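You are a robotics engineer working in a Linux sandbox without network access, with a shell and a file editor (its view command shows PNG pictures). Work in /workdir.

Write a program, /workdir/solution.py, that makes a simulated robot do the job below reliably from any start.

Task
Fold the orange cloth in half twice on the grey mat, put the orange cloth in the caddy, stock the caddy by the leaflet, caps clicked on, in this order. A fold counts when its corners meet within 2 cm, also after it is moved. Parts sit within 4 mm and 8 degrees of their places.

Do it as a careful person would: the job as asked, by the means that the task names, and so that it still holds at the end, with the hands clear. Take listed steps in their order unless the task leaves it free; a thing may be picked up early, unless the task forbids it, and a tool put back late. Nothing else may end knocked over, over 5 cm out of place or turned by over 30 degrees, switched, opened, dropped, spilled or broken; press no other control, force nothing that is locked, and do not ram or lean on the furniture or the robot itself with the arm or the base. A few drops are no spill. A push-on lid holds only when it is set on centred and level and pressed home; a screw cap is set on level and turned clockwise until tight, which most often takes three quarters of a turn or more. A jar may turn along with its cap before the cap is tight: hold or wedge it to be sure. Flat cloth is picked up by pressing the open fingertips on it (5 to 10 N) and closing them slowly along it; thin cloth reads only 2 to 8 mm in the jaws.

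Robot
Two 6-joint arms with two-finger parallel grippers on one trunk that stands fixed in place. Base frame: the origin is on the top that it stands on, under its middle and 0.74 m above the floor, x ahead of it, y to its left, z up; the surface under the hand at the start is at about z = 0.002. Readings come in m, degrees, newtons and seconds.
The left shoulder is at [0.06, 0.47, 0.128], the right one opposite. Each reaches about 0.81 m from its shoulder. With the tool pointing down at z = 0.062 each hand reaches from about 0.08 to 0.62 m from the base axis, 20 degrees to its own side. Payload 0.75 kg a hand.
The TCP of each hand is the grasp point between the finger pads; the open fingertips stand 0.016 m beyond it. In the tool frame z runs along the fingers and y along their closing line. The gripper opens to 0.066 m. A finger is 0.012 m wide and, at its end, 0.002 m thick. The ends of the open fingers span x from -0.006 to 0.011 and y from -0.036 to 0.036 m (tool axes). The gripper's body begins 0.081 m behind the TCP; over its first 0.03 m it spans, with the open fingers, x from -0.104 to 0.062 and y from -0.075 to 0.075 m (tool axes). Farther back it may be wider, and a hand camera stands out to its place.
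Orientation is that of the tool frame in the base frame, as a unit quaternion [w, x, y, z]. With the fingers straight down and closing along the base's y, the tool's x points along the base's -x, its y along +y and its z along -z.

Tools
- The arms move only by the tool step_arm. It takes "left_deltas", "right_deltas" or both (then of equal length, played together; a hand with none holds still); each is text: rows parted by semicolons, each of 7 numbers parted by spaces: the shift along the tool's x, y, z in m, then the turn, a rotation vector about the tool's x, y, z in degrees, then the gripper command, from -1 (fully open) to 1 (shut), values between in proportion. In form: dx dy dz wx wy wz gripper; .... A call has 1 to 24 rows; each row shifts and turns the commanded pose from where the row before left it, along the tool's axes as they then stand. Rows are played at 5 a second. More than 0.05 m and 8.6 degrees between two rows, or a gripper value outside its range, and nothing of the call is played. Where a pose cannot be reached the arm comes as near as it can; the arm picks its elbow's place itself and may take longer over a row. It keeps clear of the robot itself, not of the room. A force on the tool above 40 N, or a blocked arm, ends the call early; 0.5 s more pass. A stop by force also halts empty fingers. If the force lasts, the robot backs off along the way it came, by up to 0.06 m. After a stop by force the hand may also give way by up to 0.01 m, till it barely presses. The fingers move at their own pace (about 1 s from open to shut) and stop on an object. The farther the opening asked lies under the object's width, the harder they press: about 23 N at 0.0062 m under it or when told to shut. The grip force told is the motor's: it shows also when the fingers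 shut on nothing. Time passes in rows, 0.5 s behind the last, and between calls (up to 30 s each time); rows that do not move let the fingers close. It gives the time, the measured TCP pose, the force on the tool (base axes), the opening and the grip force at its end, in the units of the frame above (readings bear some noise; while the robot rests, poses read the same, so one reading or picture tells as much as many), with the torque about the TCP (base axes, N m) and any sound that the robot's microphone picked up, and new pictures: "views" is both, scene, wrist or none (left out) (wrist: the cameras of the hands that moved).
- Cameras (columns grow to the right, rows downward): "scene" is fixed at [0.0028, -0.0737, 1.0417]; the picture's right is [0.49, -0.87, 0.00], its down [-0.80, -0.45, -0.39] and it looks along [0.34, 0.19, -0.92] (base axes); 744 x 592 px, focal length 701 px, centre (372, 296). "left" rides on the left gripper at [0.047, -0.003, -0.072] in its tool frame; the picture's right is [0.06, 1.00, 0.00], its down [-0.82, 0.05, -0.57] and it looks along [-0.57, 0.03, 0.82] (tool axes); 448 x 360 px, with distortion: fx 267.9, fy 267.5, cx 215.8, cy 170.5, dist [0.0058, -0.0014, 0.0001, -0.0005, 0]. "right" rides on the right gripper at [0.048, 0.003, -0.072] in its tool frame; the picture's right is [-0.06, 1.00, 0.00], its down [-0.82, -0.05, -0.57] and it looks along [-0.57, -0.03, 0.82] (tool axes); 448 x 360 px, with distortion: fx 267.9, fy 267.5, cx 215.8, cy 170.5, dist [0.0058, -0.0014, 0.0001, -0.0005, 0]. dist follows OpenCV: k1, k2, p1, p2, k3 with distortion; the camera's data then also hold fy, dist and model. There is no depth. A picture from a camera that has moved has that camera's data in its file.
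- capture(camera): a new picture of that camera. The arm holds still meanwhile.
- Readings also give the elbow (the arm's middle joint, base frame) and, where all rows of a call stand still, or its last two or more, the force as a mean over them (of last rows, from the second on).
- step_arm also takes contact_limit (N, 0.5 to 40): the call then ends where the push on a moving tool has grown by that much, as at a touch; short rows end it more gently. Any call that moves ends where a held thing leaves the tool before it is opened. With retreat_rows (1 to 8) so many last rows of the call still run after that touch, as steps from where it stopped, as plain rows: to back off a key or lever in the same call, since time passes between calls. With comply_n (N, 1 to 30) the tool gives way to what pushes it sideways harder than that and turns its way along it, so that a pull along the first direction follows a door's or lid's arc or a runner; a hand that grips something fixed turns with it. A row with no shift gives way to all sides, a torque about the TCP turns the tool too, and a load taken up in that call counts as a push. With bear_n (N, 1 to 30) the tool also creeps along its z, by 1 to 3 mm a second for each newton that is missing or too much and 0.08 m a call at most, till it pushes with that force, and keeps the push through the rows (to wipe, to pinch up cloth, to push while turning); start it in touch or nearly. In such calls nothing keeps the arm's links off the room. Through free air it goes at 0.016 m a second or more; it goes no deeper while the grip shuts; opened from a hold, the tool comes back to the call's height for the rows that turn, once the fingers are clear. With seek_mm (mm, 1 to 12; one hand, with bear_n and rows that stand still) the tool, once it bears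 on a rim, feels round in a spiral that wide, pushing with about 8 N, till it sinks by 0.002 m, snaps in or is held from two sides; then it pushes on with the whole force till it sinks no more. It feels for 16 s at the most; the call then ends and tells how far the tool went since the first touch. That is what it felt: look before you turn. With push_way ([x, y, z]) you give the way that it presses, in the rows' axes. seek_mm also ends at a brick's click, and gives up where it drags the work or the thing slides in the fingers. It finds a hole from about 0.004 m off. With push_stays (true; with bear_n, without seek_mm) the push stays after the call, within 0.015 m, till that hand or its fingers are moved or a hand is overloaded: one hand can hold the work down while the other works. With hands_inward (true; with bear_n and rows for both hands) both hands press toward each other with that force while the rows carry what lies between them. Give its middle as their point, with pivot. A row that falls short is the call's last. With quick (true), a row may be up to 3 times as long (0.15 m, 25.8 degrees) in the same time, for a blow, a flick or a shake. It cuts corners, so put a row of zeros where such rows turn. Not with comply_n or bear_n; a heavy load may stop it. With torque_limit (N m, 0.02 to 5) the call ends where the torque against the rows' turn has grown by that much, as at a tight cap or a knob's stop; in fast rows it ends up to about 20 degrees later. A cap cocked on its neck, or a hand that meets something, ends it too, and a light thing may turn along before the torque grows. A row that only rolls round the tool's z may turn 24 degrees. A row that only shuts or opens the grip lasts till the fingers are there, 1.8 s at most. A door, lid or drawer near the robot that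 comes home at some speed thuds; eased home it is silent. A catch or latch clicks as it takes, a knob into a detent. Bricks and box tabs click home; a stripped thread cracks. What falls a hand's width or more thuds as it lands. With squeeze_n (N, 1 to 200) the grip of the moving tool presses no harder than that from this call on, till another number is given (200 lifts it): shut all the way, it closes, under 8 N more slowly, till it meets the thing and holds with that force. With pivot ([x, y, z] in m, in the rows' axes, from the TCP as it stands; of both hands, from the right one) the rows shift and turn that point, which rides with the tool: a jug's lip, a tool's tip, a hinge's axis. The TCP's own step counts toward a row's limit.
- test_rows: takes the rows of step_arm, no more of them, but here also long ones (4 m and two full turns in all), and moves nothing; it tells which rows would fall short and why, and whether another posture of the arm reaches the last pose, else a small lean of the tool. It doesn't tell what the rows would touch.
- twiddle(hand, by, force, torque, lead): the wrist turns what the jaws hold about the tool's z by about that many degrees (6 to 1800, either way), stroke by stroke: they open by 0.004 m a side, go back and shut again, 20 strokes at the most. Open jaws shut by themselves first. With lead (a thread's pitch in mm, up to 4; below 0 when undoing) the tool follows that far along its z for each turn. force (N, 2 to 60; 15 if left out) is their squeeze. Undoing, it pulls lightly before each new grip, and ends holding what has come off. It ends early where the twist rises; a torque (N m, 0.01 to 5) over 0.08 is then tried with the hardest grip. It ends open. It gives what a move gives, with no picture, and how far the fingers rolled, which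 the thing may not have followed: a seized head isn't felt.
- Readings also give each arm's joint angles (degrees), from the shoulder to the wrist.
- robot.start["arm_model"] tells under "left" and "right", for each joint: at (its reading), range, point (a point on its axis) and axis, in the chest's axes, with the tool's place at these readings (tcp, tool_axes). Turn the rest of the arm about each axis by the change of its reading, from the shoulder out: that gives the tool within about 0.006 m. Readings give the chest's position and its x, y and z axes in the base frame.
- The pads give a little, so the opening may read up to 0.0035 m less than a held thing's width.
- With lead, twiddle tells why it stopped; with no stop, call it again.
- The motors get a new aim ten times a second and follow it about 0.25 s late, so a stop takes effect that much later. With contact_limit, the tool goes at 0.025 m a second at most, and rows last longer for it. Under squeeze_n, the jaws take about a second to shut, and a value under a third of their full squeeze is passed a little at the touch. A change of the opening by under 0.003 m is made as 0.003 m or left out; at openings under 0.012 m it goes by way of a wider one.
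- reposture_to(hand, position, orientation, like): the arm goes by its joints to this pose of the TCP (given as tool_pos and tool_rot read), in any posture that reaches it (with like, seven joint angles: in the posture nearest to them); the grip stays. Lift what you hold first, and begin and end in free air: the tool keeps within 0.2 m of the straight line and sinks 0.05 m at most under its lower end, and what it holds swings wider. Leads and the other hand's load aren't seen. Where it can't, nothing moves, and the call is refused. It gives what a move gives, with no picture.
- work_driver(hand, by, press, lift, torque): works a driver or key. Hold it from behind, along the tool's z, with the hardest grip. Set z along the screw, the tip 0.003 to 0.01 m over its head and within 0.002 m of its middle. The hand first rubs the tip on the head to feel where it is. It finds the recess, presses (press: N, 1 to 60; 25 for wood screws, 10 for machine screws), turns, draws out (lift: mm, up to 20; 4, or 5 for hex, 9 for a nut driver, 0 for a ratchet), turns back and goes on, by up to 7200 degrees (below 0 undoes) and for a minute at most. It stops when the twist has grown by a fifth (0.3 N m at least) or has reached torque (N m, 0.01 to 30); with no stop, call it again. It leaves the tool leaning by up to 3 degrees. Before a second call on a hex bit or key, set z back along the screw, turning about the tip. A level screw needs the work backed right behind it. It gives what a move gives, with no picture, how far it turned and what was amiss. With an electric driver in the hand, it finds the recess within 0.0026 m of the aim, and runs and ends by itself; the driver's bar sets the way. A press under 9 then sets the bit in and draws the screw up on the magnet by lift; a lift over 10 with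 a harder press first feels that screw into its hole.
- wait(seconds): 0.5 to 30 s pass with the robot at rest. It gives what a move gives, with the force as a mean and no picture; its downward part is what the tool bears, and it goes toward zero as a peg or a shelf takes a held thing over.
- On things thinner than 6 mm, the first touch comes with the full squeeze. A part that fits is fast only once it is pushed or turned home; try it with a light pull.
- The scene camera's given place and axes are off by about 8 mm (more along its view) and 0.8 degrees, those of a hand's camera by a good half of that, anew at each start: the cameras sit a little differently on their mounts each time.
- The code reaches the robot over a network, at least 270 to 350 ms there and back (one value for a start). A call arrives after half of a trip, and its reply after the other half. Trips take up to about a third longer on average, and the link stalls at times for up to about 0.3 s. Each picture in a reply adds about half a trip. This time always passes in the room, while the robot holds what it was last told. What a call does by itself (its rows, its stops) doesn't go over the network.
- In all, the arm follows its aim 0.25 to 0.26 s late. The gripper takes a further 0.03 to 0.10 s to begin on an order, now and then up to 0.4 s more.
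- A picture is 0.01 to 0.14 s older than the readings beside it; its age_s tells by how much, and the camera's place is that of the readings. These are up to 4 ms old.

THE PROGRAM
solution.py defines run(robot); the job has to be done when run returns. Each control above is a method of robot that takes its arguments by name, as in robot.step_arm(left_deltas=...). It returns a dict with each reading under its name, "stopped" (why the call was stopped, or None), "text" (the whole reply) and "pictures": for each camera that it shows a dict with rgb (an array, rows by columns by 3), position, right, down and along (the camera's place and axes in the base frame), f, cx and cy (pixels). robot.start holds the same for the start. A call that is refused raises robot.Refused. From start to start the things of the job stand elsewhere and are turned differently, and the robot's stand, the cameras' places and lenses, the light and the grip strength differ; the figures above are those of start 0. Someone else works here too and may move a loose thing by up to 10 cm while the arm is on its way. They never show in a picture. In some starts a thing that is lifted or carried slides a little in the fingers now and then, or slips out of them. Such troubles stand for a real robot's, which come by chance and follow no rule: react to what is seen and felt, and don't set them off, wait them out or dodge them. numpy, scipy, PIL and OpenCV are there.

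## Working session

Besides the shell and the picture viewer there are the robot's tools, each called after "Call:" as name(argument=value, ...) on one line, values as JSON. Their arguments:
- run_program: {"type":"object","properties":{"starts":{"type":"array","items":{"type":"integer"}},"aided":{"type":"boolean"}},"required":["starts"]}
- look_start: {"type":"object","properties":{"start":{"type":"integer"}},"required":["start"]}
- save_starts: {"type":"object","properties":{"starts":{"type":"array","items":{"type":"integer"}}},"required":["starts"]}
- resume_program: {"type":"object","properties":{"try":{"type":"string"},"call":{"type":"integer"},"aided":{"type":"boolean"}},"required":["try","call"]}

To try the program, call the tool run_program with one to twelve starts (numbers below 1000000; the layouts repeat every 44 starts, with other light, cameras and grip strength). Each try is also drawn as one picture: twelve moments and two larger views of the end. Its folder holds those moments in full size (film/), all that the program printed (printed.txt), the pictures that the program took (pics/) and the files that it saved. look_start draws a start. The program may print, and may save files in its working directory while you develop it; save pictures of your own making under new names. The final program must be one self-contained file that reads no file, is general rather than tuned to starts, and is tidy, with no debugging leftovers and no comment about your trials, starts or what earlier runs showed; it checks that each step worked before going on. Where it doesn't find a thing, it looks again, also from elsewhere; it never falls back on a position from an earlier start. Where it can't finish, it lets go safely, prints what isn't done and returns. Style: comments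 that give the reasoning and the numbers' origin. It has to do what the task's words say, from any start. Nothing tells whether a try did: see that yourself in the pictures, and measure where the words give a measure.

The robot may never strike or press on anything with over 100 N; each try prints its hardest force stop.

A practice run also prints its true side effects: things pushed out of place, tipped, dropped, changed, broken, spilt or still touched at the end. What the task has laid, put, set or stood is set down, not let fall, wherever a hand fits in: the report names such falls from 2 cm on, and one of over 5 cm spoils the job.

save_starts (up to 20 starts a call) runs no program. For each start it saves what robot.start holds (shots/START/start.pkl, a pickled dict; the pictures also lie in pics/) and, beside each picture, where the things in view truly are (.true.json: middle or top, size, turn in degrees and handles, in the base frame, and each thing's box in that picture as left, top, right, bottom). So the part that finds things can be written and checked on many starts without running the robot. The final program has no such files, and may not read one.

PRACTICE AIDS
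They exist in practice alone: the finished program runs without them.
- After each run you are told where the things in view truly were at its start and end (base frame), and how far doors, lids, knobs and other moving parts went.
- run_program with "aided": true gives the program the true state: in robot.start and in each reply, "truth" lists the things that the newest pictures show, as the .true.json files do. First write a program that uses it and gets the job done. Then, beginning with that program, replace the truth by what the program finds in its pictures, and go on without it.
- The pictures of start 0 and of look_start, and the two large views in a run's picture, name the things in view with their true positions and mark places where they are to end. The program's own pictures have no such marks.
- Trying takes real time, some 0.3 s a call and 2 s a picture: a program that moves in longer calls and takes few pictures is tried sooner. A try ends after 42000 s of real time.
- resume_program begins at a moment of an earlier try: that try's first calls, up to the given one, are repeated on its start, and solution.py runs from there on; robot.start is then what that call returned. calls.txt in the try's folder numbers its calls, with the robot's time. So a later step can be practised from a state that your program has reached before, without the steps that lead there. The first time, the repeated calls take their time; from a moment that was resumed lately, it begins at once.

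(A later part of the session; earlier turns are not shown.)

```bash
cd /workdir && cat src/h_stock.py
```

```text
# ---------------------------------------------------------------------------------------------
# Stocking the caddy
# ---------------------------------------------------------------------------------------------

HAND = "left"       # the parts and the caddy stand on its side
# The leaflet's steps after the cloth: (part, socket, what it goes on, its foot's height on that).
LEAFLET = (("bottle", 0, None, 0), ("blue cap", 0, "bottle", 0.072), ("blower", 1, None, 0),
           ("tube", 2, None, 0), ("black cap", 2, "tube", 0.068),
           ("pot", 3, None, 0), ("lid", 3, "pot", 0.036))
PADS = np.array([0.0, 0.0, 0.009])    # where the pads meet a part, in the tool frame


class Slipped(Exception):
    """What the hand held has left it."""


def left_view(arms, room, load=None):
    """The hand's picture, with a note of where parts cover it."""
    view = arms.view(HAND)
    view.covered = covers(view, room, room.feet)
    if load:
        view.covered |= load.part.cover(view, load.pose(view.tool))
    view.covered = grow(view.covered, 3)
    return view


def left_views(arms, room, poses, load=None):
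    views = []
    for pose in poses:
        travel(arms, {HAND: pose}, look=True)
        views.append(left_view(arms, room, load))
    return views


def note_parts(room, views, names):
    """Find these parts anew, the striking ones first."""
    for name in names:
        room.feet.pop(name, None)
    for name in (name for name in PARTS if name in names):
        foot = find_part(room, name, views)
        if foot is not None:
            room.feet[name] = foot


def find_loose(arms, room, views):
    """Find all loose parts in these views; for what stays missing, look from other sides."""
    loose = [name for name in PARTS if name not in room.stocked]
    note_parts(room, views, loose)
    missing = [name for name in loose if name not in room.feet]
    if missing:
        note_parts(room, views + left_views(arms, room, ELSEWHERE), missing)
    dbg("found", {n: (f[:2] * 1e3).round().astype(int).tolist() for n, f in room.feet.items()})  #DBG


def look_round(arms, room):
    arms.jaws[HAND] = FULL_OPENING
    find_loose(arms, room, seek_caddy(arms, room))


def seek_caddy(arms, room, load=None):
    views = []
    for poses in ([pair[HAND] for pair in SURVEY], ELSEWHERE):
        views += left_views(arms, room, poses, load)
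        if caddy_in_place(room.world, views) or find_caddy(room.world, views, ("mat",)):
            return views
    raise Trouble("the caddy was not found")


def best_yaw(room, tip, opening, skip):
    """The turn of the upright hand that leaves it most room, as far as that matters."""
    outward = heading(tip - SHOULDER[HAND])

    def cost(turn):
        poses = [tip_pose(at_height(tip, z), (outward + turn, 0, 0)) for z in (tip[2], SAFE_Z)]
        return (abs(turn) / 20 + 3000 * max(0, 0.02 - room.clearance(poses[0], opening, skip))
                + max(strain(HAND, pose) for pose in poses))
    return outward + min(range(-150, 151, 10), key=cost)


class Load:
    """A part in the fingers. own is its pose in the tool frame, with x toward the camera."""

    def __init__(self, arms, name, foot):
        self.arms, self.name, self.part, self.origin = arms, name, PARTS[name], foot
        p, R = arms.pose(HAND)
        self.own = R.T @ (foot - p) * [1, 0, 1], np.diag([1.0, -1.0, -1.0])
        self.grasped = self.own[0][0]

    def held(self):
        # The pads give by up to 0.0035 and the rubber bulb by some more.
        return self.arms.opening(HAND) > 2 * self.part.radius - 0.009

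    def check(self):
        if not self.held():
            raise Slipped

    def pose(self, tool):
        return tool[0] + tool[1] @ self.own[0], tool[1] @ self.own[1]

    def height_over(self, place):
        return self.pose(self.arms.pose(HAND))[0][2] - place[2]

    def mend(self, tool, foot):
        """Take up where the foot was seen. The grasp explains 2 mm; for more it has swung on the pads."""
        own = (foot - tool[0]) @ tool[1]
        swing = own[0] - np.clip(own[0], self.grasped - 0.002, self.grasped + 0.002)
        self.own = own, rot_y(np.degrees(swing / (own - PADS)[2])) @ np.diag([1.0, -1.0, -1.0])

    def tool_for(self, foot, yaw):
        """The tool pose that has the part upright with its foot here."""
        R = tool_rot(yaw)
        R = rot(np.degrees(np.cross(R @ self.own[1][:, 2], UP))) @ R
        return foot - R @ self.own[0], R


def descend(arms, pose, heights):
    """Down to the pose by stages. Each mends the last one's miss without turning a joint back."""
    return all(arms.move(HAND, (pose[0] + UP * h, pose[1]), step=0.012, rest=1) for h in heights)


def confirm(room, name, view):
    """The foot of a part as this view has it, if it stands about where it is expected, or None."""
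    part, free, expected = PARTS[name], [unhidden(view, room, name)], room.parts()[name]
    pose = part.fit([view], upright(expected), STANDING, free)
    dbg("see", name, ((pose[0] - expected) * 1e3).round(1), np.round(part.likeness([view], pose, free)[0], 2)); dbg_part(view, [(name, pose)], "over " + name)  #DBG
    return at_height(pose[0], expected[2]) if part.likeness([view], pose, free)[0] > 0.4 else None


def pick_up(arms, room, name):
    """Take hold of a standing part from above. Gives its Load, or None if it has to be sought."""
    part = PARTS[name]
    opening = min(2 * part.radius + 0.018, FULL_OPENING)

    def over(height, back=0.0):
        return tip_pose(room.feet[name] - toward(yaw) * back + UP * height, (yaw, 0, 0))

    # Things get moved, so it and the tall parts round it are looked at before the hand goes down.
    yaw = best_yaw(room, room.feet[name] + UP * part.grip, opening, (name,))
    arms.jaws[HAND] = FULL_OPENING
    view, = left_views(arms, room, [over(0.18, 0.04)])
    for other in ("blower", "tube", "pot", "bottle"):
        found = find_part(room, other, [view]) if other in room.feet else None
        if found is not None and norm(found - room.feet[other]) > 0.015:
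            return None
    found = confirm(room, name, view)
    if found is None:
        return None
    room.feet[name], arms.jaws[HAND] = found, opening
    if not arms.move(HAND, over(0.15), over(part.height + 0.012), look=True):
        return None
    found = confirm(room, name, arms.view(HAND))
    if found is None:
        return None
    room.feet[name] = found
    if not descend(arms, over(part.grip), (0.008, 0)):
        return None
    arms.set_jaws({HAND: 0}, look=True, squeeze_n=part.squeeze)
    load = Load(arms, name, found)
    dbg("grip", name, arms.opening(HAND), arms.reply["left_grasp_force"], (load.own[0] * 1e3).round(1)); dbg_held(arms, load)  #DBG
    if not load.held():
        arms.set_jaws({HAND: opening})
        return None
    del room.feet[name]
    return load


def arc_middle(view, centre, radius, image):
    """The middle of a level circle, from the falling edge along its side toward the camera, or None."""
    outward = np.array([toward(heading(view.at - centre) + a) for a in range(-64, 65, 8)])
    for span in (7, 4, 3):
        points = centre + radius * outward
        i, found, _ = view.find_edges(points, np.cross(UP, outward), outward, image, span, 0.25)
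        if len(i) < 11:
            return None
        beyond = norm(view.on_plane(found, centre[2]) - centre) - radius
        fit = least_squares(lambda shift: outward[i, :2] @ shift - beyond, [0, 0], loss="cauchy", f_scale=3e-4)
        centre = centre + [*fit.x, 0]
    return centre


def take_aim(arms, room, load, own, rim, skip):
    """Bring a part over its place. Gives that place as the arm has to aim at it and the hand's yaw."""
    world, part = room.world, load.part
    for _ in range(3):
        yaw = best_yaw(room, world.point("caddy", own) + UP * (part.grip + 0.008), 2 * part.radius + 0.01, skip)
        p, R = load.tool_for(world.point("caddy", own), yaw)
        view, = left_views(arms, room, [(at_height(p, SAFE_Z), R)], load)
        load.check()
        if caddy_in_place(world, [view]):
            break
        seek_caddy(arms, room, load)
    else:
        raise Trouble("the caddy does not stay in its place")
    p, R = load.tool_for(world.point("caddy", own), yaw)
    arms.move(HAND, (at_height(p, SAFE_Z), R), (p + UP * (rim + 0.018), R), look=True)
    load.check()
    view = left_view(arms, room, load)
    caddy_in_place(world, [view], CLOSE)
    return view.for_arm(world.point("caddy", own)), yaw


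def feel_about(arms, load, aim, yaw, count, pitch):
    """Tool poses for so many tries round the aim, each with the part lifted clear over it first.

    The play of a fit is finer than the arm's aim. The tries follow a sunflower's spiral.
    """
    for k in range(count):
        p, R = load.tool_for(aim + pitch * np.sqrt(k) * toward(137.5 * k), yaw)
        height = load.height_over(aim)
        if k:
            arms.push(HAND, shifted(arms, HAND, UP * 0.005), rows=2)
        arms.move(HAND, (p + UP * (height + (0.003 if k else -0.002)), R), rest=1)
        load.check()
        yield p, R


def sink(arms, load, aim, pose, heights):
    """Lower a part by stages for as long as it follows, so that it meets a rim with a few N only."""
    for height in heights:
        way = load.height_over(aim) - height
        if way > 0.002:
            arms.push(HAND, (pose[0] + UP * height, pose[1]), rows=2 + int(way / 0.006))
            dbg_at(arms, load, aim)  #DBG
        if load.height_over(aim) > height + 0.0025:
            return False
    return True


def set_in(arms, room, load, socket, aim, yaw, pitch):
    """One try at lowering a part into its socket, which leaves it half a mm of play all round."""
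    # Held a little away from the camera, the foot leaves a dark gap to the socket's rim that shows where both are.
    for back in (0.002, 0.005):
        p, R = load.tool_for(aim + toward(yaw) * back, yaw)
        arms.move(HAND, (p + UP * (SOCKET_DEPTH + 0.012), R), (p + UP * (SOCKET_DEPTH + 0.006), R), step=0.006, look=True)
        load.check()
        view = arms.view(HAND)
        mouth, foot = room.world.point("caddy", SOCKETS[socket]), load.pose(view.tool)[0]
        level = np.exp(view.light)
        level /= np.median(level[view.teal()])
        seen = arc_middle(view, mouth, SOCKET_RADII[socket], -level), arc_middle(view, foot, load.part.profile[0, 1], level)
        dbg("gap", [None if a is None else ((a - b) @ R * 1e3)[:2].round(1).tolist() for a, b in zip(seen, (mouth, foot))]); dbg_held(arms, load, SOCKETS[socket])  #DBG
        if all(middle is not None for middle in seen):
            aim = view.for_arm(seen[0] - UP * SOCKET_DEPTH)
            load.mend(view.tool, seen[1])
            break
    for p, R in feel_about(arms, load, aim, yaw, 5, pitch):
        if sink(arms, load, aim, (p, R), SOCKET_DEPTH - np.array([0.003, 0.007])):
            arms.push(HAND, (p, R), 3)
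            dbg_at(arms, load, aim, 3)  #DBG
            # A part that has slid down between the fingers meets the floor that much sooner.
            if load.height_over(aim) < 0.008:
                return True
    return False


def press_on(arms, load, aim, yaw, rim, pitch):
    """One try at pressing a cap home, which is heard as a snap."""
    descend(arms, load.tool_for(aim, yaw), (rim + 0.009, rim + 0.003))
    snaps = arms.snaps
    for k, (p, R) in enumerate(feel_about(arms, load, aim, yaw, 10, pitch)):
        # Half a mm off, a cap stops on the neck's bead, 4 to 9 mm high; much force there would twist it.
        # One that has slid in the fingers only seems to stop there, so a fair push is tried now and then.
        if sink(arms, load, aim, (p, R), (max(rim - 0.005, 0.004), 0.004, 0)) or k % 3 == 2:
            for force in (8, 13, 18, 23, 28, 33):
                short = load.height_over(aim)
                if arms.snaps > snaps or (short > 0.003 and force > 18):
                    break
                arms.push(HAND, (p + UP * short, R), force, 2)
                dbg_at(arms, load, aim, force)  #DBG
        if arms.snaps > snaps:
            return True
    return False


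def put_in(arms, room, load, socket, under, seat):
    """Set a part in its socket or press a cap on. Says whether it got home."""
    part = load.part
    own = SOCKETS[socket] + UP * (seat - SOCKET_DEPTH)
    rim = PARTS[under].height - seat if under else SOCKET_DEPTH
    for pitch in (0.0007, 0.001):
        aim, yaw = take_aim(arms, room, load, own, rim, (under,))
        if under:
            home = press_on(arms, load, aim, yaw, rim, pitch)
        else:
            home = set_in(arms, room, load, socket, aim, yaw, pitch)
        arms.push(HAND, arms.pose(HAND), rows=2)
        if home:
            arms.set_jaws({HAND: 2 * part.radius + 0.01}, rows=2)
            room.stocked[load.name] = own
        arms.move(HAND, shifted(arms, HAND, UP * (part.height - part.grip + 0.02)), step=0.012)
        if home:
            return True
    return False


def put_back(arms, room, load):
    """Stand a part where it came from. A new grasp mends whatever it did in the fingers."""
    part = load.part
    opening = min(2 * part.radius + 0.018, FULL_OPENING)
    p, R = load.tool_for(load.origin, best_yaw(room, load.origin + UP * part.grip, opening, ()))
    travel(arms, {HAND: (p + UP * 0.015, R)})
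    sink(arms, load, load.origin, (p, R), (0.008, 0.003, -0.002))
    arms.set_jaws({HAND: opening}, rows=4)
    room.feet[load.name] = load.origin
    arms.move(HAND, shifted(arms, HAND, UP * (part.height - part.grip + 0.02)), step=0.012)


def stock(arms, room, name, place):
    dbg_tag(name); dbg_save("pre" + name.replace(" ", ""), arms, feet=room.feet, stocked=room.stocked)  #DBG
    for attempt in range(5):
        if attempt or name not in room.feet:
            look_round(arms, room)
        load = name in room.feet and pick_up(arms, room, name)
        try:
            if load and put_in(arms, room, load, *place):
                dbg_result(arms, room, name)  #DBG
                return
            if load:
                put_back(arms, room, load)
        except Slipped:
            pass
        except Trouble:
            put_back(arms, room, load)
            raise
        dbg_lost(arms, name, load)  #DBG
    raise Trouble(f"the {name} is not in its place")
```

```bash
cd /workdir && cat src/g_fold.py
```

```text
# ---------------------------------------------------------------------------------------------
# Spreading and folding
# ---------------------------------------------------------------------------------------------

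def spread(arms, room, sheet, handled):
    """Hang the cloth by two neighbouring corners and lay it out, so that it trails as it lay.

    Gives the way that it was laid, 1 for ahead and -1 for back, or 0 if no such corners are in reach.
    handled: where the last tries pinched it or left its held corners; others are tried first.
    """
    options = []
    for doubt, ends in sheet.hems():
        for (left, right), way in zip(itertools.permutations(ends), (-1, 1)):
            turn = abs(wrap(heading(left[0] - right[0]) - 90))
            again = [sum(norm(corner - p) < 0.03 for p in handled) for corner, _, _ in ends]
            if turn < 100:
                options.append((doubt + turn / 10 + 30 * sum(again) + 150 * min(again), way, {"left": left, "right": right}))
    for doubt, way, corners in sorted((option for option in options if option[0] < 330), key=lambda option: option[0])[:6]:
        # The hem is held a little taut, and laid 0.02 beyond its place, which the tug takes back.
        ends = {side: work_place(room.world) + [way * (SIDE / 2 + 0.02), sign * (SIDE / 2 - 0.007), 0]
                for side, sign in zip(SHOULDER, (1, -1))}
        choices = {side: corner_choices(at_height(p, CLOTH_Z), along, across) for side, (p, along, across) in corners.items()}
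        turns = {side: wrap(along - corners[side][1]) for side, along in zip(SHOULDER, (-90, 90))}
        plan = plan_laying(room, choices, PINCH, ends, turns, 90 - 90 * way, glide(SIDE - 0.03, 0.04))
        if plan:
            dbg_pair(doubt, corners, way)  #DBG
            if take(arms, sheet, plan[0], PINCH):
                lay(arms, plan, 0.034)
                handled[:] = ends.values()
            else:
                handled += [corner for corner, _, _ in corners.values()]
            return way
    return 0


def toss(arms, room, sheet, count):
    """Hang the cloth by one point and draw it out over the mat, which turns other corners up."""
    place = work_place(room.world)
    points = [sheet.rim[k] + toward(inward) * 0.03 for _, k, inward in sheet.peaks()[:4]] + [sheet.middle]
    for way, p, side in itertools.product(np.roll([-60, 70, -90, 40], -count), points, ("right", "left")):
        choices = [(0, at_height(p, CLOTH_Z), (yaw, lean, 0)) for yaw in range(-180, 180, 20) for lean in LEANS]
        plan = plan_laying(room, {side: choices}, PINCH, {side: place + toward(way) * 0.13}, {side: 0}, way, glide(0.28, 0))
        if plan:
            dbg("## toss", side)  #DBG
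            if take(arms, sheet, plan[0], PINCH):
                lay(arms, plan, 0.034)
            return
    raise Trouble("the cloth lies out of reach")


def tug(arms, room, sheet, way):
    """Draw the cloth by two corners ahead (way 1) or back (-1); that unrolls the hem which trails.

    Shut fingertips do it by friction, as a pinch would roll another hem. They also go apart till
    the hem between them is taut. Says whether the corners are in reach.
    """
    frame = sheet.taut().frame(0)
    outward = {"left": 90 - 45 * way, "right": 45 * way - 90}
    corners = {side: sheet.nearest(frame[k] + toward(outward[side]) * 0.02)
               for side, k in zip(SHOULDER, (0, 3) if way > 0 else (1, 2))}
    across = corners["left"] - corners["right"]
    # Friction bends the soft arms toward each other, by 0.016 on the way out and 0.002 on the way back.
    apart = unit(across) * (np.clip(SIDE + 0.005 - norm(across), 0, 0.03) + (0.016 if way > 0 else 0.002)) / 2
    stance = best_stance(room, {side: [(0, at_height(p - toward(outward[side]) * 0.016, CLOTH_Z), (yaw, lean, 0))
                                       for yaw in range(0, 360, 20) for lean in LEANS]
                                for side, p in corners.items()}, 0, (0, 0.05))
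    dbg_plan([stance])  #DBG
    if stance and come_down(arms, sheet, stance, 0):
        # The stroke takes them 0.02 past the work place, which keeps them short of the parts.
        ahead = work_place(room.world)[0] - np.mean([p[0] for p in corners.values()])
        stroke = np.clip(SIDE / 2 + 0.02 + way * ahead, 0.025, 0.065)
        tracks = arms.track({side: [shifted(arms, side, toward(0) * way * stroke + apart * sign)]
                             for side, sign in zip(SHOULDER, (1, -1))}, 0.008)
        arms.play({side: [(arms.joints(side), 0)] * 4 + track + track[-1:] for side, track in tracks.items()}, bear_n=4)
        rise(arms, stance)
    return bool(stance)


def strip_places(world):
    """Frames where the strip may be laid, the best first.

    Both hands have to reach its far end, so it lies as far left as it may: on the mat, and with
    room for a finger between the far end of its crease and the caddy.
    """
    mat = world.pose("mat")[0]
    edge = mat[1] + MAT_HALF[0] - 0.006
    for way, less in sorted(itertools.product((84, 78, 90, 72, 96), np.arange(0, 0.06, 0.008)),
                            key=lambda option: abs(option[0] - 83) + 400 * option[1]):
        length, width = toward(way - 90) * SIDE, toward(way) * (SIDE / 2 + 0.005)
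        frame = np.array([width, 0 * width, length, length + width])
        ahead = mat[0] - MAT_HALF[1] + 0.016 - frame[:, 0].min()
        left = min(edge - frame[:, 1].max(), min(0.015, caddy_side(world) - 0.056) - frame[3, 1])
        yield frame + [ahead, left - less, MAT_TOP]


def fold_first(arms, room, sheet):
    """Both ends of the crease to be are pinched, so that the cloth hangs doubled, and it is laid down so."""
    frame = sheet.taut().frame(0)
    # The near half comes to lie on top, and would come out 0.006 too long if pinched at the middle.
    points = {side: (frame[near] + frame[far]) / 2 + unit(frame[near] - frame[far]) * less
              for side, near, far, less in (("left", 1, 0, 0.0035), ("right", 2, 3, 0.002))}
    choices = {}
    for side, other in itertools.permutations(points):
        inward = heading(points[other] - points[side])
        edge = sheet.edge(points[side] + toward(inward) * 0.05, inward + 180)
        choices[side] = edge_choices(at_height(edge, CLOTH_Z), inward)
    line = choices["left"][0][1] - choices["right"][0][1]
    for strip in strip_places(room.world):
        along, across = strip_axes(strip)
        if not all(plan_second(room, strip + [0.004, off, 0]) for off in (0.006, -0.006)):
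            continue
        turn = wrap(heading(along) - heading(line))
        middle = (strip[0] + strip[3]) / 2 - across * 0.015     # the crease falls beyond the fingers
        ends = {side: middle + sign * along * norm(line) / 2 for side, sign in zip(SHOULDER, (1, -1))}
        plan = plan_laying(room, choices, PINCH, ends, dict.fromkeys(SHOULDER, turn), heading(across), glide(SIDE / 2, 0.05))
        if plan:
            dbg("## way", round(heading(across)), (strip[[0, 3], :2] * 1e3).round().astype(int).tolist())  #DBG
            if take(arms, sheet, plan[0], PINCH, at_hems=True):
                lay(arms, plan)
            return
    raise Trouble("there is no room to fold the cloth")


GU=.013;GV=.034;LV=.048;PAT=.018;CZ=.016;CI=.03;CO=0;RZ=.016;WS=.009;CS=.007;CJ=.06;WA=89;LR=((0,0,.02),(0,0,.05),(0,0,.12))


def strip_axes(frame):
    """Along the strip toward the robot, and across it from the hems to the crease."""
    near_crease, near_hems, far_hems, far_crease = frame
    return unit(near_hems - far_hems + near_crease - far_crease), unit(near_crease - near_hems + far_crease - far_hems)


def inner_finger(place):
    """Where the left hand's nip holds the upper layer."""
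    tip, (yaw, _, _) = place
    return tip + toward(yaw - 90) * NIP / 2


def plan_page(room, frame, nipped):
    """Routes on which the hands turn the strip's far half over like a page, or None.

    The right one banks, so that what it holds is nearly turned over, and the left one tilts away
    from it as the parts leave room. They stop short by as much cloth as lies in and round their fingers.
    """
    def usable(side, pose):
        return reachable(side, *pose) and room.clearance(pose, 0.04) > 0.012

    def beside(other, back, z, ahead):
        tip = at_height(frame[0] - across * 0.012 - along * (back + (inner_finger(nipped) - frame[3]) @ along - 0.01), z)
        ahead += max(0, nipped[1][1] - 30)    # righted by more, the hand would curl the flap's end back
        tilts = sorted(itertools.product(range(0, 41, 8), range(2, 45, 8)), key=lambda t: t[0] + abs(t[1] - 35))
        poses = (tip_pose(tip, (heading(-along), ahead - less, -tilt)) for less, tilt in tilts)
        return next((pose for pose in poses if usable("left", pose) and hands_gap({"left": pose, "right": other}) > 0.012), None)

    along, across = strip_axes(frame)
    for bank, lean in ((40, 0), (36, 5), (30, 10)):
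        right = [tip_pose(at_height(frame[1] + across * GU - along * back, z), (heading(across), lean + more, -bank * share))
                 for back, z, more, share in ((0.21, 0.06, 28, -0.25), (0.16, 0.088, 24, 0), (0.115, 0.085, 18, 0.35),
                                              (0.07, 0.055, 6, 0.85), (GV + 0.005, 0.03, 0, 1), (GV, RZ, 0, 1))]
        if all(usable("right", pose) for pose in right):
            left = [beside(other, *stop) for other, stop in zip(right, (
                (0.185, 0.074, 15), (0.15, 0.083, 8), (0.11, 0.08, 0), (0.07, 0.054, -4), (LV + 0.005, 0.031, -5), (LV, 0.02, -5)))]
            if all(left):
                return {"left": left, "right": right}
    return None


def plan_second(room, frame):
    """The left hand's stance at the far end of the crease, and the routes of plan_page(); or None."""
    along, across = strip_axes(frame)
    # The crease is a loop about 0.01 high, which the views from the hems' side show 0.004 too far out.
    choices = [(2 * off + 1000 * inset + 2 * abs(bank - 15), frame[3] + along * inset - across * 0.004, (heading(-along) - off, lean, -bank))
               for inset in (0.014, 0.022) for off in (0, 10, 20, 30) for lean in range(0, 46, 5) for bank in (0, 5, 10, 15)]
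    stance = best_stance(room, {"left": choices}, NIP, (0, 0.05))
    page = stance and plan_page(room, frame, stance["left"])
    dbg_second(stance, page)  #DBG
    return page and (stance, page)


def wall_route(frame, stance, turned):
    """The left hand's arc about the diagonal from the far hems' corner, to 5 degrees past upright."""
    along, across = strip_axes(frame)
    diagonal, outward = unit(along + across), unit(across - along)
    tip = inner_finger(stance) + along * 0.005
    foot = frame[2] + diagonal * ((tip - frame[2]) @ diagonal) - outward * WS
    radius = (tip - foot) @ outward - 0.008     # the cloth bends round rather than sharply
    route = [tip_pose(at_height(tip, 0.018), stance[1])]
    for angle, (_, R) in zip(np.radians(np.linspace(25, WA, 5)), between("left", route[0], turned, np.linspace(0.2, 1, 5))):
        route.append((foot + radius * (outward * np.cos(angle) + UP * np.sin(angle)) - R @ TIP, R))
    return route


def clamp_wall(arms, frame):
    """Lower the right hand's jaws round the wall near its foot, and shut them. Says whether they hold two layers.

    They bank, so that the outer finger gets under a lower layer that has hardly risen, and the
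    inner one stays off what lies on the mat, which it would drag along.
    """
    along, across = strip_axes(frame)
    diagonal, foot = unit(along + across), frame[2] + unit(along - across) * (CO + WS)
    for inset in (CI, CI + 0.008):
        outside, stance = ({"right": (foot + diagonal * way, (heading(diagonal), 35, 10))} for way in (0.006, inset))
        arms.jaws["right"] = CJ
        arms.move("right", raised(outside, 0.07)["right"], rest=1)
        arms.move("right", raised(stance, CZ + 0.014)["right"], step=0.01, rest=1)
        arms.settle(raised(stance, CZ + 0.008), 0.002, 2)
        arms.move("right", raised(stance, CZ)["right"], rest=1)
        dbg_snap(arms, "down"); dbg_rel(arms, "down")  #DBG
        shut_shifting(arms, "right", unit(along - across) * CS)
        dbg("pinch", arms.opening("left"), arms.opening("right")); dbg_rel(arms, "shut")  #DBG
        if arms.opening("right") > 0.0018:
            return True
        arms.set_jaws({"right": CJ}, rows=2)
    rise(arms, ["right"], 0.15)
    return False


def fold_second(arms, room, sheet):
    """A pinch takes only the layer on top. So the left hand lifts the far end by the crease, till it
    stands like a wall along a diagonal; there the right hand can take both layers by their faces."""
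    frame = sheet.frame(FOLD_WAY) + UP * MAT_TOP
    along, across = strip_axes(frame)
    dbg_rel(arms, "start", heading(across))  #DBG
    plan = plan_second(room, frame)
    if not plan:
        raise Trouble("the strip lies out of reach")
    stance, page = plan
    dbg_plan([stance])  #DBG
    arms.jaws["right"] = CJ
    travel(arms, {"right": tip_pose(at_height(frame[2], SAFE_Z), (heading(along + across), 35, 0))})
    if not come_down(arms, sheet, stance, NIP, 0.007):
        return
    dbg_more(arms, "astride", "left")  #DBG
    if not nip(arms, "left", toward(stance["left"][1][0] - 90)):
        return let_go(arms, stance)
    dbg_more(arms, "nipped", "left")  #DBG
    wall = wall_route(frame, stance["left"], page["left"][0])
    arms.move("left", wall[0], rest=1)
    arms.move("left", *wall[1:], step=0.01, rest=1)
    dbg_more(arms, "wall", "left")  #DBG
    if not (holds_cloth(arms, "left") and clamp_wall(arms, frame)):
        arms.move("left", *wall[-2::-1], step=0.01)
        return let_go(arms, stance)
    arms.move_all({side: route[:-1] for side, route in page.items()}, step=0.012, rest=1)
    arms.move_all({side: route[-1:] for side, route in page.items()}, step=0.006, rest=1)
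    dbg_rel(arms, "low"); dbg_snap(arms, "low"); dbg("pinch", [arms.opening(s) for s in SHOULDER], arms.tip("right")[2].round(4))  #DBG

    dbg_more(arms, "low", "left")  #DBG
    # Half-open jaws would drag the flap along. They open wide, with the lower finger staying where it is.
    arms.set_jaws({"left": NIP, "right": 0.012})
    track = arms.track({"right": [shifted(arms, "right", unit(UP - along) * 0.013)]}, 0.0045)["right"]
    arms.play({"right": [(joints, opening) for (joints, _), opening in zip(track + track[-1:], np.linspace(0.012, 0.04, len(track) + 1))]})
    dbg_more(arms, "o40", "left")  #DBG
    routes = {"left": [shifted(arms, "left", along * way + across * out + UP * z) for way, out, z in LR],
              "right": [shifted(arms, "right", along * way + UP * z) for way, z in ((0.03, 0), (0.035, 0.03), (0.02, 0.06))]}
    if MORE[0]:  #DBG
        for k in range(2): arms.move_all({s: r[k:k + 1] for s, r in routes.items()}, step=0.01); dbg_more(arms, "up", "left")  #DBG
        routes = {s: r[2:] for s, r in routes.items()}  #DBG
    arms.move_all(routes, step=0.01)
    dbg_rel(arms, "laid")  #DBG
    square_up(arms, room, sheet.edge(frame[1] + across * 0.02 - along * 0.03, heading(along)) - across * 0.02, along, across)


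def end_edges(view, corner, along, across):
    """How far the outline and the top layer lie back from the strip's near corner, beside the hems.

    Seen aslant from that end, a layer's edge is a step from the shade under it to its lit top. The
    top layer's is the farthest, and lies about 0.012 high; the outline lies 0.005 high.
    """
    inward, back = np.arange(-0.02, 0.04, 0.001), np.arange(-0.022, 0.045, 0.0005)
    pixels = view.pixels(at_height(corner, 0.012) + inward[:, None, None] * across - back[:, None] * along)
    cloth = ndimage.binary_fill_holes(sample(view.orange(), pixels, 0, False) > 0)
    rows = np.argmax(cloth[:, back > 0.02].mean(1) > 0.9) + np.arange(5, 20)
    if rows[-1] >= len(inward):
        raise Trouble("the second fold has no corner")
    light, cloth, pixels = ndimage.gaussian_filter(sample(view.light, pixels), (1, 0.5))[rows], cloth[rows], pixels[rows]
    steps = (light[:, 3:] - light[:, :-3] > 0.18) & cloth[:, 3:]
    outline = np.median((corner - view.on_plane(pixels[np.arange(len(rows)), cloth.argmax(1)], 0.005)) @ along)
    return outline, max(outline, np.median(np.where(steps, back[:-3], -np.inf).max(1)))


def rub(arms, place, yaw, opening, force, shift):
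    """Press the right hand's fingertips on the cloth and draw them along."""
    stance = {"right": (place, (yaw, 0, 0))}
    arms.jaws["right"] = opening
    arms.move("right", raised(stance, 0.045)["right"])
    lower(arms, stance, 0.008)
    arms.play({"right": [(arms.joints("right"), opening)] * 7}, **downward(arms, "right", force))
    if norm(shift):
        track = arms.track({"right": [shifted(arms, "right", shift)]}, 0.003)["right"]
        arms.play({"right": track + track[-1:] * 2}, **downward(arms, "right", force))
    rise(arms, stance)


def square_up(arms, room, corner, along, across):
    """Pat the flap's corner down, and draw the flap on till its two layers lie evenly about those under it.

    Letting go scatters it by 0.006, and cloth can only be pulled; that is why it was laid short.
    """
    travel(arms, {"left": PARKED["left"]})
    rub(arms, corner + unit(across - along) * PAT, heading(across - along), 0.016, 5, 0 * along)
    dbg_rel(arms, "patted")  #DBG
    poses = (looking_at(corner + (across - along) * 0.009, heading(-along) + turn, 10, 0.045) for turn in (0, 15, 30, 45))
    pose = next((pose for pose in poses if reachable("right", *pose) and room.clearance(pose, FULL_OPENING) > 0.012), None)
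    if not pose:
        raise Trouble("the second fold cannot be seen")
    for strokes_left in range(4, -1, -1):
        arms.jaws["right"] = FULL_OPENING
        outline, top = end_edges(*arms.look({"right": pose}), corner, along, across)
        lack = (outline + top) / 2 - 0.003
        dbg("pinch edges %.1f %.1f" % (outline * 1e3, top * 1e3)); dbg_snap(arms, "edges")  #DBG
        if lack < 0.001 or not strokes_left:
            break
        # The soft arm's first 0.003 go into taking up the friction.
        rub(arms, corner + across * 0.026 - along * (top + 0.022), heading(across) - 45, 0, 2, along * (1.3 * lack + 0.003))
        dbg_rel(arms, "stroked")  #DBG
    if top - outline > 0.019:
        raise Trouble("the corners of the second fold do not meet")


def flaws(sheet, way, length, width):
    """How far the sides are off a rectangle's, and how far its corners lie off the outline."""
    sides, gaps = sheet.shape(way)
    return sides - [length, width, length, width], gaps


def is_flat(sheet, slack=0.005):
    # The bridged outline reads 0.005 large, and its corners lie up to 0.006 beyond the cloth's.
    sides, gaps = flaws(sheet.taut(), 0, SIDE + 0.005, SIDE + 0.005)
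    return sheet.area > 0.99 - 2 * slack and max(*np.abs(sides), *gaps) < 0.009 + slack


def is_strip(sheet):
    sides, gaps = flaws(sheet, FOLD_WAY, SIDE / 2 + 0.003, SIDE)
    return 0.48 < sheet.area < 0.57 and np.abs(sides - [0, 0.004, 0, 0.004]).max() < 0.018 and gaps.max() < 0.017


def is_packet(sheet):
    sides, gaps = flaws(sheet, FOLD_WAY, SIDE / 2, SIDE / 2)
    # A tangled flap draws the second crease in, and layers that lie askew leave a notch at the free corner.
    return 0.253 < sheet.area < 0.3 and np.abs(sides - 0.006).max() < 0.014 and gaps.max() < 0.014 and gaps[1] < 0.011


def flatten(arms, room, count):
    """Spread and tug the cloth till it lies flat and square. Gives it as it then lies."""
    way, areas, handled = 0, [], []
    for rounds in range(30):
        sheet = look_at_cloth(arms)
        dbg_look(arms, sheet, 0)  #DBG
        # Each spreading adds creases, so the demands ease as the rounds go by.
        if is_flat(sheet, min(0.0004 * rounds, 0.005)):
            return sheet
        # Tugs go to and fro, the first against the way it was laid, as long as two of them gain anything.
        areas.append(sheet.area)
        if way and sheet.area > 0.86 and (len(areas) < 4 or len(areas) < 6 and areas[-1] > areas[-3] + 0.015):
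            way = -way
            if tug(arms, room, sheet, way):
                continue
        way, areas = spread(arms, room, sheet, handled), []
        if not way:
            toss(arms, room, sheet, next(count))
    raise Trouble("the cloth could not be spread")


def is_stowed(sheet, world):
    """Whether it lies within the tray's walls, still about a quarter of the cloth in size."""
    beyond = np.abs(world.own("caddy", sheet.rim) - TRAY_MIDDLE)[:, :2] - TRAY_HALF
    dbg("beyond", beyond.max(0))  #DBG
    return beyond.max() < 0.02 and 0.19 < sheet.area < 0.31


SH_=.06;SA=8;SI=.018;SE=.08


def stow(arms, room, sheet):
    """Draw the packet over the tray's wall by the corner where both creases meet.

    Hung up it would curl into a cone, in which the layers part; trailing low they keep together.
    It meets the wall corner first, so that its sides ride up, and swings in line inside the tray.
    """
    _, free, _, closed = sheet.frame(FOLD_WAY)
    trail, tray = heading(closed - free), room.world.point("caddy", TRAY_MIDDLE)
    inward = 90 + wrap(heading(room.world.pose("caddy")[1][:, 0]), 90)
    # The inner finger stands on four layers. Banked, the outer one still reaches the mat and takes them all.
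    choices = [(0, at_height(closed - toward(trail) * SI, MAT_TOP), (trail + 90 * flip, lean, 9 * flip))
               for flip in (1, -1) for lean in LEANS]
    stops = [at_height(closed - toward(trail) * 0.03, SH_)]
    stops += [at_height(tray + rot_z(inward - 45 + SA) @ [ahead, left, 0], z) for ahead, left, z in (
        (-0.13, 0, SH_), (-0.06, 0.003, SH_), (0, 0.006, SH_ - 0.005), (0.045, 0.009, 0.04), (SE, 0.011, 0.016))]
    for stance in good_stances(room, {"left": choices}, WIDE_NIP, (0, 0.05)):
        plan, lag = [stance], trail
        for before, tip in zip([stops[0], *stops], stops):
            # The wrist follows the packet, which swings in like a trailer on a bar of 0.12.
            step = at_height(tip - before, 0)
            lag += wrap(heading(step) - lag) * (1 - np.exp(-norm(step) / 0.12))
            plan.append(plan[-1] and carried(room, plan[-1], {"left": tip}, {"left": stance["left"][1][0] + lag - trail}))
        dbg_plan(plan)  #DBG
        if plan[-1]:
            break
    else:
        raise Trouble("there is no way to draw the cloth into the caddy")
    travel(arms, {"right": PARKED["right"]})
    if come_down(arms, sheet, stance, WIDE_NIP, 0.009):
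        if nip(arms, "left", -toward(trail), 5):
            dbg("pinch", arms.opening("left"))  #DBG
            for place in plan[1:]:
                arms.move("left", tip_pose(*place["left"]), step=0.01)
                dbg_trail(arms)  #DBG
        let_go(arms, stance)


def carry_out(arms, room, sheet, step, ready, done):
    """Take a step, again if it left the cloth as it was. Gives the cloth as it then lies."""
    for _ in range(3):
        step(arms, room, sheet)
        sheet = look_at_cloth(arms, step is stow)
        dbg_look(arms, sheet, [fold_first, fold_second, stow].index(step) + 1)  #DBG
        if done(sheet):
            return sheet
        if not ready(sheet):
            break
    raise Trouble("the cloth does not lie as it should")


def fold_and_stow(arms, room):
    """Each step starts from what a look finds; after a poor one the cloth is spread out again."""
    count = itertools.count()
    for tries_left in range(4, -1, -1):
        sheet = flatten(arms, room, count)
        try:
            sheet = carry_out(arms, room, sheet, fold_first, is_flat, is_strip)
            sheet = carry_out(arms, room, sheet, fold_second, is_strip, is_packet)
            return carry_out(arms, room, sheet, stow, is_packet, lambda stowed: is_stowed(stowed, room.world))
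        except Trouble as reason:
            dbg("## STOP", reason)  #DBG
            if not tries_left:
                raise
            toss(arms, room, look_at_cloth(arms), next(count))
```

```bash
cd /workdir && cat src/c_arm.py src/d_room.py
```

```text
# ---------------------------------------------------------------------------------------------
# Moving the arms
# ---------------------------------------------------------------------------------------------

ROWS_PER_CALL = 24
ROW_TURN = 6.0      # of the 8.6 degrees that a row may turn; the rest is room for the trailing
TRAVEL = 0.03       # m a row (0.15 m/s) in free air
GIVE = 0.2          # degrees that a joint's reading lags for each N m, measured against the table
SAFE_Z = 0.19       # the fingertips then clear the tallest part, 0.118, with a cap in them


def trailing(side, joints, way):
    """How far each joint's command lies ahead of its reading; way (-1 to 1) is how it last turned.

    Measured in free air: the friction has a fixed part and one that grows with the load, and the
    shoulder also droops under the load.
    """
    load = gravity_torque(side, joints)
    friction = np.array([0.12, 0.15, 0.1, 0.12, 0.12, 0.12]) + np.array([0, 0.1, 0.07, 0, 0, 0]) * np.abs(load)
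    return way * friction - np.array([0, 0.17, 0, 0, 0, 0]) * load


class Arms:
    """Both arms, addressed in true poses.

    Rows are steps from the last command, which is never told. It is taken to lie ahead of the
    joint readings by the trailing, so each move also makes up for what the one before fell short.
    """

    def __init__(self, robot, world):
        self.robot, self.world, self.reply = robot, world, robot.start
        self.way = {side: np.zeros(6) for side in SHOULDER}
        self.snaps = 0      # heard so far
        self.lead = {}      # of a command that was left beyond something firm
        self.jaws = {side: self.opening(side) for side in SHOULDER}

    def joints(self, side):
        return inverse(side, *read_pose(self.reply, side))

    def pose(self, side):
        return self.world.tool_pose(side, self.joints(side))

    def tip(self, side):
        p, R = self.pose(side)
        return p + R @ TIP

    def opening(self, side):
        return self.reply[side + "_opening"]

    def told(self, side):
        """The joint readings that the last command would give in free air."""
        return self.joints(side) + self.lead.get(side, 0)

    def play(self, tracks, look=False, tied=False, **options):
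        """Run equally long tracks of (joint readings, opening), one per hand, as rows.

        Says whether they ran to their end. What hands fall short that are tied to something is
        not made up for: that would wind the soft arms up, and they would spring when let go.
        """
        steps = [self.steps(side, track) for side, track in tracks.items()]
        rows = []
        for together in zip(*steps):    # a step that is too long for one row is split
            parts = 1 + int(max(max(norm(shift) / 0.049, norm(turn) / 8.5) for shift, turn, _ in together))
            rows += [[" ".join(f"{v:.6f}" for v in (*shift @ rot(turn * k / parts) / parts, *turn / parts, grip))
                      for shift, turn, grip in together] for k in range(parts)]
        for first in range(0, len(rows), ROWS_PER_CALL):
            lines = zip(*rows[first:first + ROWS_PER_CALL])
            last = first + ROWS_PER_CALL >= len(rows)
            self.reply = self.robot.step_arm(**{side + "_deltas": "; ".join(own) for side, own in zip(tracks, lines)},
                                             views="wrist" if look and last else "none", **options)
            self.snaps += "snap" in self.reply["text"]
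            dbg_move(self, {s: t[first:first + ROWS_PER_CALL] or t for s, t in tracks.items()}, options)  #DBG
            if self.reply["stopped"] or "out of reach" in self.reply["text"]:
                return False
        if tied:
            self.lead.update({side: track[-1][0] - self.joints(side) for side, track in tracks.items()})
        return True

    def steps(self, side, track):
        """(shift, turn, gripper command) from each command of the track to the next."""
        before, steps = self.told(side), []
        self.lead.pop(side, None)
        p0, R0 = forward(side, before + trailing(side, before, self.way[side]))[:2]
        for joints, self.jaws[side] in track:
            # A joint that is asked for a tenth of a degree or more counts as turning that way.
            self.way[side] = np.clip(self.way[side] + 20 * (joints - before), -1, 1)
            p, R = forward(side, joints + trailing(side, joints, self.way[side]))[:2]
            steps.append((R0.T @ (p - p0), rotvec(R0.T @ R), np.clip(1 - 2 * self.jaws[side] / FULL_OPENING, -1, 1)))
            before, p0, R0 = joints, p, R
        return steps

    def track(self, routes, step):
        """Tracks along routes of poses; the hands pass their n-th poses at the same time."""
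        tracks = {side: [] for side in routes}
        here = {side: self.world.tool_pose(side, self.told(side)) for side in routes}
        *_, last = legs = list(zip(*routes.values()))
        for leg in legs:
            count = 0 if leg is not last else 1
            for side, end in zip(routes, leg):
                swing, roll = swing_and_roll(side, here[side], end)
                count = max(count, norm(end[0] - here[side][0]) / step, np.hypot(norm(swing), roll) / ROW_TURN)
            count = int(np.ceil(count - 1e-3))
            for side, end in zip(routes, leg):
                poses = between(side, here[side], end, np.linspace(0, 1, count + 1)[1:])
                tracks[side] += [(self.world.joints_for(side, pose), self.jaws[side]) for pose in poses]
                here[side] = end
        return tracks

    def move_all(self, routes, step=TRAVEL, rest=0, look=False, **options):
        tracks = self.track(routes, step)
        # A picture is up to 0.14 s older than its readings, so the hand rests a row before it.
        rest = max(rest, int(look))
        return self.play({side: t + t[-1:] * rest for side, t in tracks.items()}, look, **options)

    def move(self, side, *route, **options):
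        return self.move_all({side: route}, **options)

    def set_jaws(self, openings, rows=1, look=False, **options):
        tracks = {side: [(self.joints(side), o)
                         for o in np.linspace(self.jaws[side], opening, rows + 1)[1:]]
                  for side, opening in openings.items()}
        return self.play(tracks, look, **options)

    def settle(self, poses, within=0.001, tries=3):
        """Move again till the fingertips lie this close to where the poses put them."""
        for _ in range(tries):
            off = {side: [pose] for side, pose in poses.items()
                   if norm(self.tip(side) - pose[0] - pose[1] @ TIP) > within}
            if off:
                self.move_all(off, rest=1)

    def push(self, side, pose, force=0.0, rows=4):
        """Go to a pose that may be blocked, and press down on it with this force.

        Each joint is led by its own share of the load. A command that merely lies lower would
        tilt the soft arm and drag the work sideways.
        """
        start, end = self.told(side), self.world.joints_for(side, pose)
        end = end - GIVE * force * jacobian(side, end)[2]
        track = [(joints, self.jaws[side]) for joints in np.linspace(start, end, rows + 1)[1:]]
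        self.play({side: track + track[-1:]}, tied=True)

    def view(self, side):
        """The hand's picture at the end of the last move, or a new one."""
        if side not in self.reply.get("pictures", {}):
            self.reply = {**self.reply, "pictures": self.robot.capture(camera=side)["pictures"]}
        return View(self.reply, side, self.world)

    def look(self, poses):
        self.move_all({side: [pose] for side, pose in poses.items()}, look=True)
        return [self.view(side) for side in poses]


# ---------------------------------------------------------------------------------------------
# The first look round
# ---------------------------------------------------------------------------------------------

def survey_pose(x, y, yaw):
    return np.array([x, y, 0.27]), tool_rot(yaw, -12)


# Places over the table from which the cameras cover all that the hands can reach. The fingers hide
# the lower corners of a picture, so the views overlap and turn.
SURVEY = [{"left": survey_pose(*left), "right": survey_pose(*right)} for left, right in (
    ((0.33, 0.42, 0), (0.27, -0.16, 10)), ((0.30, 0.24, 0), (0.25, -0.30, 40)),
    ((0.33, 0.20, -50), (0.36, -0.34, 90)), ((0.27, 0.32, -110), (0.20, -0.22, -10)),
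    ((0.30, 0.42, -150), (0.40, -0.26, 130)), ((0.42, 0.36, -120), (0.30, -0.22, 60)))]
ELSEWHERE = [survey_pose(*place) for place in (
    (0.26, 0.50, 20), (0.40, 0.46, -60), (0.38, 0.24, 60), (0.28, 0.16, 40), (0.22, 0.14, -60),
    (0.26, 0.10, -140), (0.16, 0.24, -150), (0.24, 0.30, 170))]
PARKED = {"left": (np.array([0.30, 0.36, 0.27]), tool_rot(-20)),
          "right": (np.array([0.28, -0.44, 0.27]), tool_rot(20))}


def check_poses(side, target, turns, leans, height):
    """Reachable poses that look at the target from several sides."""
    outward = heading(target - SHOULDER[side])
    poses = [looking_at(target, outward + turn, lean, height) for turn, lean in zip(turns, leans)]
    return [pose for pose in poses if reachable(side, *pose) and pose[0][0] < 0.45]


def survey(arms):
    """Find the mat and the caddy, and calibrate both arms on them. Gives the views."""
    world = arms.world
    arms.set_jaws({side: FULL_OPENING for side in SHOULDER})
    views = [view for poses in SURVEY for view in arms.look(poses)]
    for side in SHOULDER:
        own = [view for view in views if view.side == side]
        world.mounts[side] = (np.mean([v.given_mount[0] for v in own], 0),
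                              Rotation.from_matrix([v.given_mount[1] for v in own]).mean().as_matrix())
        world.learn_cast(own)
    world.adjust(views, ("fingers",), WIDE)

    mat = find_rectangle(views, View.grey, MAT_HALF, MAT_TOP)
    if mat is None:
        raise Trouble("the mat was not found")
    world.put("mat", *mat)
    if not find_caddy(world, [view for view in views if view.side == "left"], ("mat",)):
        raise Trouble("the caddy was not found")
    world.adjust(views, ("mat", "caddy"), WIDE, keep=False)

    # Lower and leaning postures, like those of the work, pin the joints' zeros down.
    middle = world.pose("mat")[0]
    for offset, turns, leans in (((0.12, 0.1), (-25, 25), (25, 10)), ((-0.1, 0.1), (-70, 0, 70), (0, 20, 0)),
                                 ((0.1, -0.1), (-40, 40), (-15, 15))):
        for pose in check_poses("right", middle + [*offset, 0], turns, leans, 0.16):
            views += arms.look({"right": pose})
    arms.move("right", PARKED["right"])
    for target, turns, leans in ((world.point("caddy", SOCKETS.mean(0)), (-100, -35, 35, 100), (0, -15, 0, 0)),
                                 (middle + [-0.05, 0.13, 0], (-20, 15), (15, 30)),
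                                 (middle + [0.08, 0.08, 0], (0,), (35,))):
        for pose in check_poses("left", target, turns, leans, 0.18):
            views += arms.look({"left": pose})
    arms.move("left", PARKED["left"])
    world.adjust(views, ("mat", "caddy"), WIDE)
    return views
# ---------------------------------------------------------------------------------------------
# Keeping clear of things
# ---------------------------------------------------------------------------------------------


def box_points(low, high, spacing=0.014):
    ticks = [np.linspace(a, b, 2 + int((b - a) / spacing)) for a, b in zip(low, high)]
    grid = np.stack(np.meshgrid(*ticks), -1).reshape(-1, 3)
    return grid[((grid == low) | (grid == high)).any(1)]


def box_distance(points, low, high):
    beyond = np.maximum(low - points, points - high)
    return norm(np.maximum(beyond, 0)) + np.minimum(beyond.max(-1), 0)


def post_distance(points, foot, radius, height):
    """Distance from an upright cylinder."""
    out, up = norm(points[..., :2] - foot[:2]) - radius, points[..., 2] - foot[2] - height
    return np.hypot(np.maximum(out, 0), np.maximum(up, 0)) + np.minimum(np.maximum(out, up), 0)


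# Pictures show the gripper's body as a cross within its stated box: the fingers' rail, a housing
# on a stalk, the camera opposite it, and the wrist behind them (tool frame).
HAND_BOXES = np.array([[[-0.035, -0.075, -0.125], [0.035, 0.075, -0.081]],
                       [[-0.106, -0.027, -0.145], [-0.035, 0.027, -0.081]],
                       [[0.035, -0.013, -0.1], [0.064, 0.013, -0.065]],
                       [[-0.038, -0.038, -0.24], [0.038, 0.038, -0.125]]])
BODY_POINTS = np.vstack([box_points(*box) for box in HAND_BOXES])
FOREARM_RADIUS = 0.045


def finger_points(opening):
    """Points round both fingers, which widen from their ends as finger_lines() tells."""
    back = np.linspace(0, 0.09, 16)[:, None, None]
    across, out = np.linspace(0, 1, 5)[:, None], np.linspace(0, 1, 3)
    x = (0.0074 + 0.18 * back) * across + np.maximum(-0.0028 - 0.363 * back, -0.033) * (1 - across)
    y = opening / 2 + np.minimum(0.002 + 0.511 * back, 0.042) * out
    finger = np.stack(np.broadcast_arrays(x, y, TIP[2] - back), -1).reshape(-1, 3)
    return np.vstack([finger, finger * [1, -1, 1]])


def forearm_points(side, pose):
    elbow, wrist = forward(side, inverse(side, *pose))[2][2:4]
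    return np.linspace(elbow, wrist, 9)


def hands_gap(poses):
    """The room between the two hands and their forearms."""
    gaps = []
    for side, other in itertools.permutations(poses):
        (p, R), (q, S) = poses[side], poses[other]
        for points, radius in ((p + BODY_POINTS[::2] @ R.T, 0), (forearm_points(side, (p, R)), FOREARM_RADIUS)):
            gaps += [box_distance((points - q) @ S, *box).min() - radius for box in HAND_BOXES]
    left, right = (forearm_points(side, poses[side]) for side in SHOULDER)
    return min(*gaps, norm(left[:, None] - right).min() - 2 * FOREARM_RADIUS)


class Room:
    """What stands on the table."""

    def __init__(self, world):
        self.world = world
        self.feet, self.stocked = {}, {}    # of the parts: on the table, and in the caddy's frame

    def parts(self):
        return {**self.feet, **{name: self.world.point("caddy", own) for name, own in self.stocked.items()}}

    def on_table(self, p):
        """Whether a part can stand here: beside the caddy, short of the leaflet, within reach."""
        return (box_distance(self.world.own("caddy", p), BLOCK[0], TRAY[1]) > 0.003
                and -0.08 < p[0] < self.world.pose("mat")[0][0] + 0.21
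                and 0.09 < norm((p - SHOULDER["left"])[:2]) < 0.68)

    def distance(self, points, skip=()):
        # The leaflet leans back by 36 degrees from about the mat's far edge, on the caddy's side.
        mat = self.world.pose("mat")[0]
        leaflet = np.maximum((mat[0] + 0.168 - points[:, 0]) * 0.81 + points[:, 2] * 0.59,
                             mat[1] + 0.21 - points[:, 1])
        found = [leaflet, mat[0] + 0.36 - points[:, 0], post_distance(points, np.zeros(3), 0.045, 1)]
        found += [post_distance(points, shoulder, 0.075, 0.06) for shoulder in SHOULDER.values()]
        own = self.world.own("caddy", points)
        inside_tray = (TRAY_HALF - np.abs(own - TRAY_MIDDLE)[:, :2]).min(1)
        found += [box_distance(own, *BLOCK), np.maximum(box_distance(own, *TRAY), inside_tray)]
        for name, foot in self.parts().items():
            if name not in skip:
                found += [post_distance(points, foot, *post) for post in PARTS[name].posts]
        return np.min(found, 0)

    def clearance(self, pose, opening, skip=()):
        """The least room round the hand. The table counts only for what is not a finger."""
        p, R = pose
        body, fingers = p + BODY_POINTS @ R.T, p + finger_points(opening) @ R.T
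        return min(body[:, 2].min(), self.distance(np.vstack([body, fingers]), skip).min())


def tip_pose(tip, angles):
    """The TCP pose that has the fingertips' end at this place; angles as tool_rot() takes them."""
    R = tool_rot(*angles)
    return tip - R @ TIP, R


def strain(side, pose):
    """A cost, in the measure of degrees of tilt, that grows as the elbow straightens."""
    return 3 * max(0, 62 - inverse(side, *pose)[2]) if reachable(side, *pose) else np.inf


def wrist_roll(side, place):
    return inverse(side, *tip_pose(*place))[5]


def stances(room, side, choices, opening, rises=(0,), skip=(), most=30):
    """The usable ones among (cost, fingertip place, angles), best first, also when so much higher."""
    rated = [(cost + np.hypot(*angles[1:]) + max(strain(side, tip_pose(tip + UP * h, angles)) for h in rises),
              tip, angles) for cost, tip, angles in choices]
    usable = []
    for cost, tip, angles in sorted(rated, key=lambda choice: choice[0]):
        if cost == np.inf or len(usable) == most:
            break
        clear = min(room.clearance(tip_pose(tip + UP * h, angles), opening, skip) for h in rises)
        if clear > 0.008:
            usable.append((cost + 3000 * max(0, 0.022 - clear), tip, angles))
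    return sorted(usable, key=lambda choice: choice[0])


def good_stances(room, choices, opening, rises=(0,)):
    """For one hand or two that leave each other room: {side: (fingertip place, angles)}, best first.

    There is one for each way round that the wrists can be rolled.
    """
    each = [[(cost, place, wrist_roll(side, place) > 0)
             for cost, *place in stances(room, side, options, opening, rises, most=60)]
            for side, options in choices.items()]
    given = set()
    for together in sorted(itertools.product(*each), key=lambda pair: sum(choice[0] for choice in pair)):
        _, places, rolls = zip(*together)
        poses = {side: tip_pose(*place) for side, place in zip(choices, places)}
        if rolls not in given and (len(poses) == 1 or hands_gap(poses) > 0.02):
            given.add(rolls)
            yield dict(zip(choices, places))


def best_stance(room, choices, opening, rises=(0,)):
    return next(good_stances(room, choices, opening, rises), None)


def aloft(side, pose):
    """The pose lifted to the safe height, and drawn toward the shoulder if that overstretches the arm."""
    p, R = at_height(pose[0], max(pose[0][2], SAFE_Z)), pose[1]
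    while inverse(side, p, R)[2] < 42:
        p = p + 0.005 * unit(at_height(SHOULDER[side] - p, 0))
    return p, R


def travel(arms, goals, look=False):
    """Up to the safe height, across and down. A hand that would be in the way is parked first."""
    def routes(ends):
        return {side: [aloft(side, arms.pose(side)), aloft(side, end), end] for side, end in ends.items()}

    def roomy(ends):
        ways = {side: [arms.pose(side)] * 9 for side in SHOULDER}
        ways.update({side: between(side, *route[:2], np.linspace(0.2, 1, 8)) + route[2:]
                     for side, route in routes(ends).items()})
        return all(hands_gap(dict(zip(ways, poses))) > 0.015 for poses in zip(*ways.values()))

    if not roomy(goals):
        arms.move_all(routes(PARKED))
    return arms.move_all(routes(goals), look=look)
```

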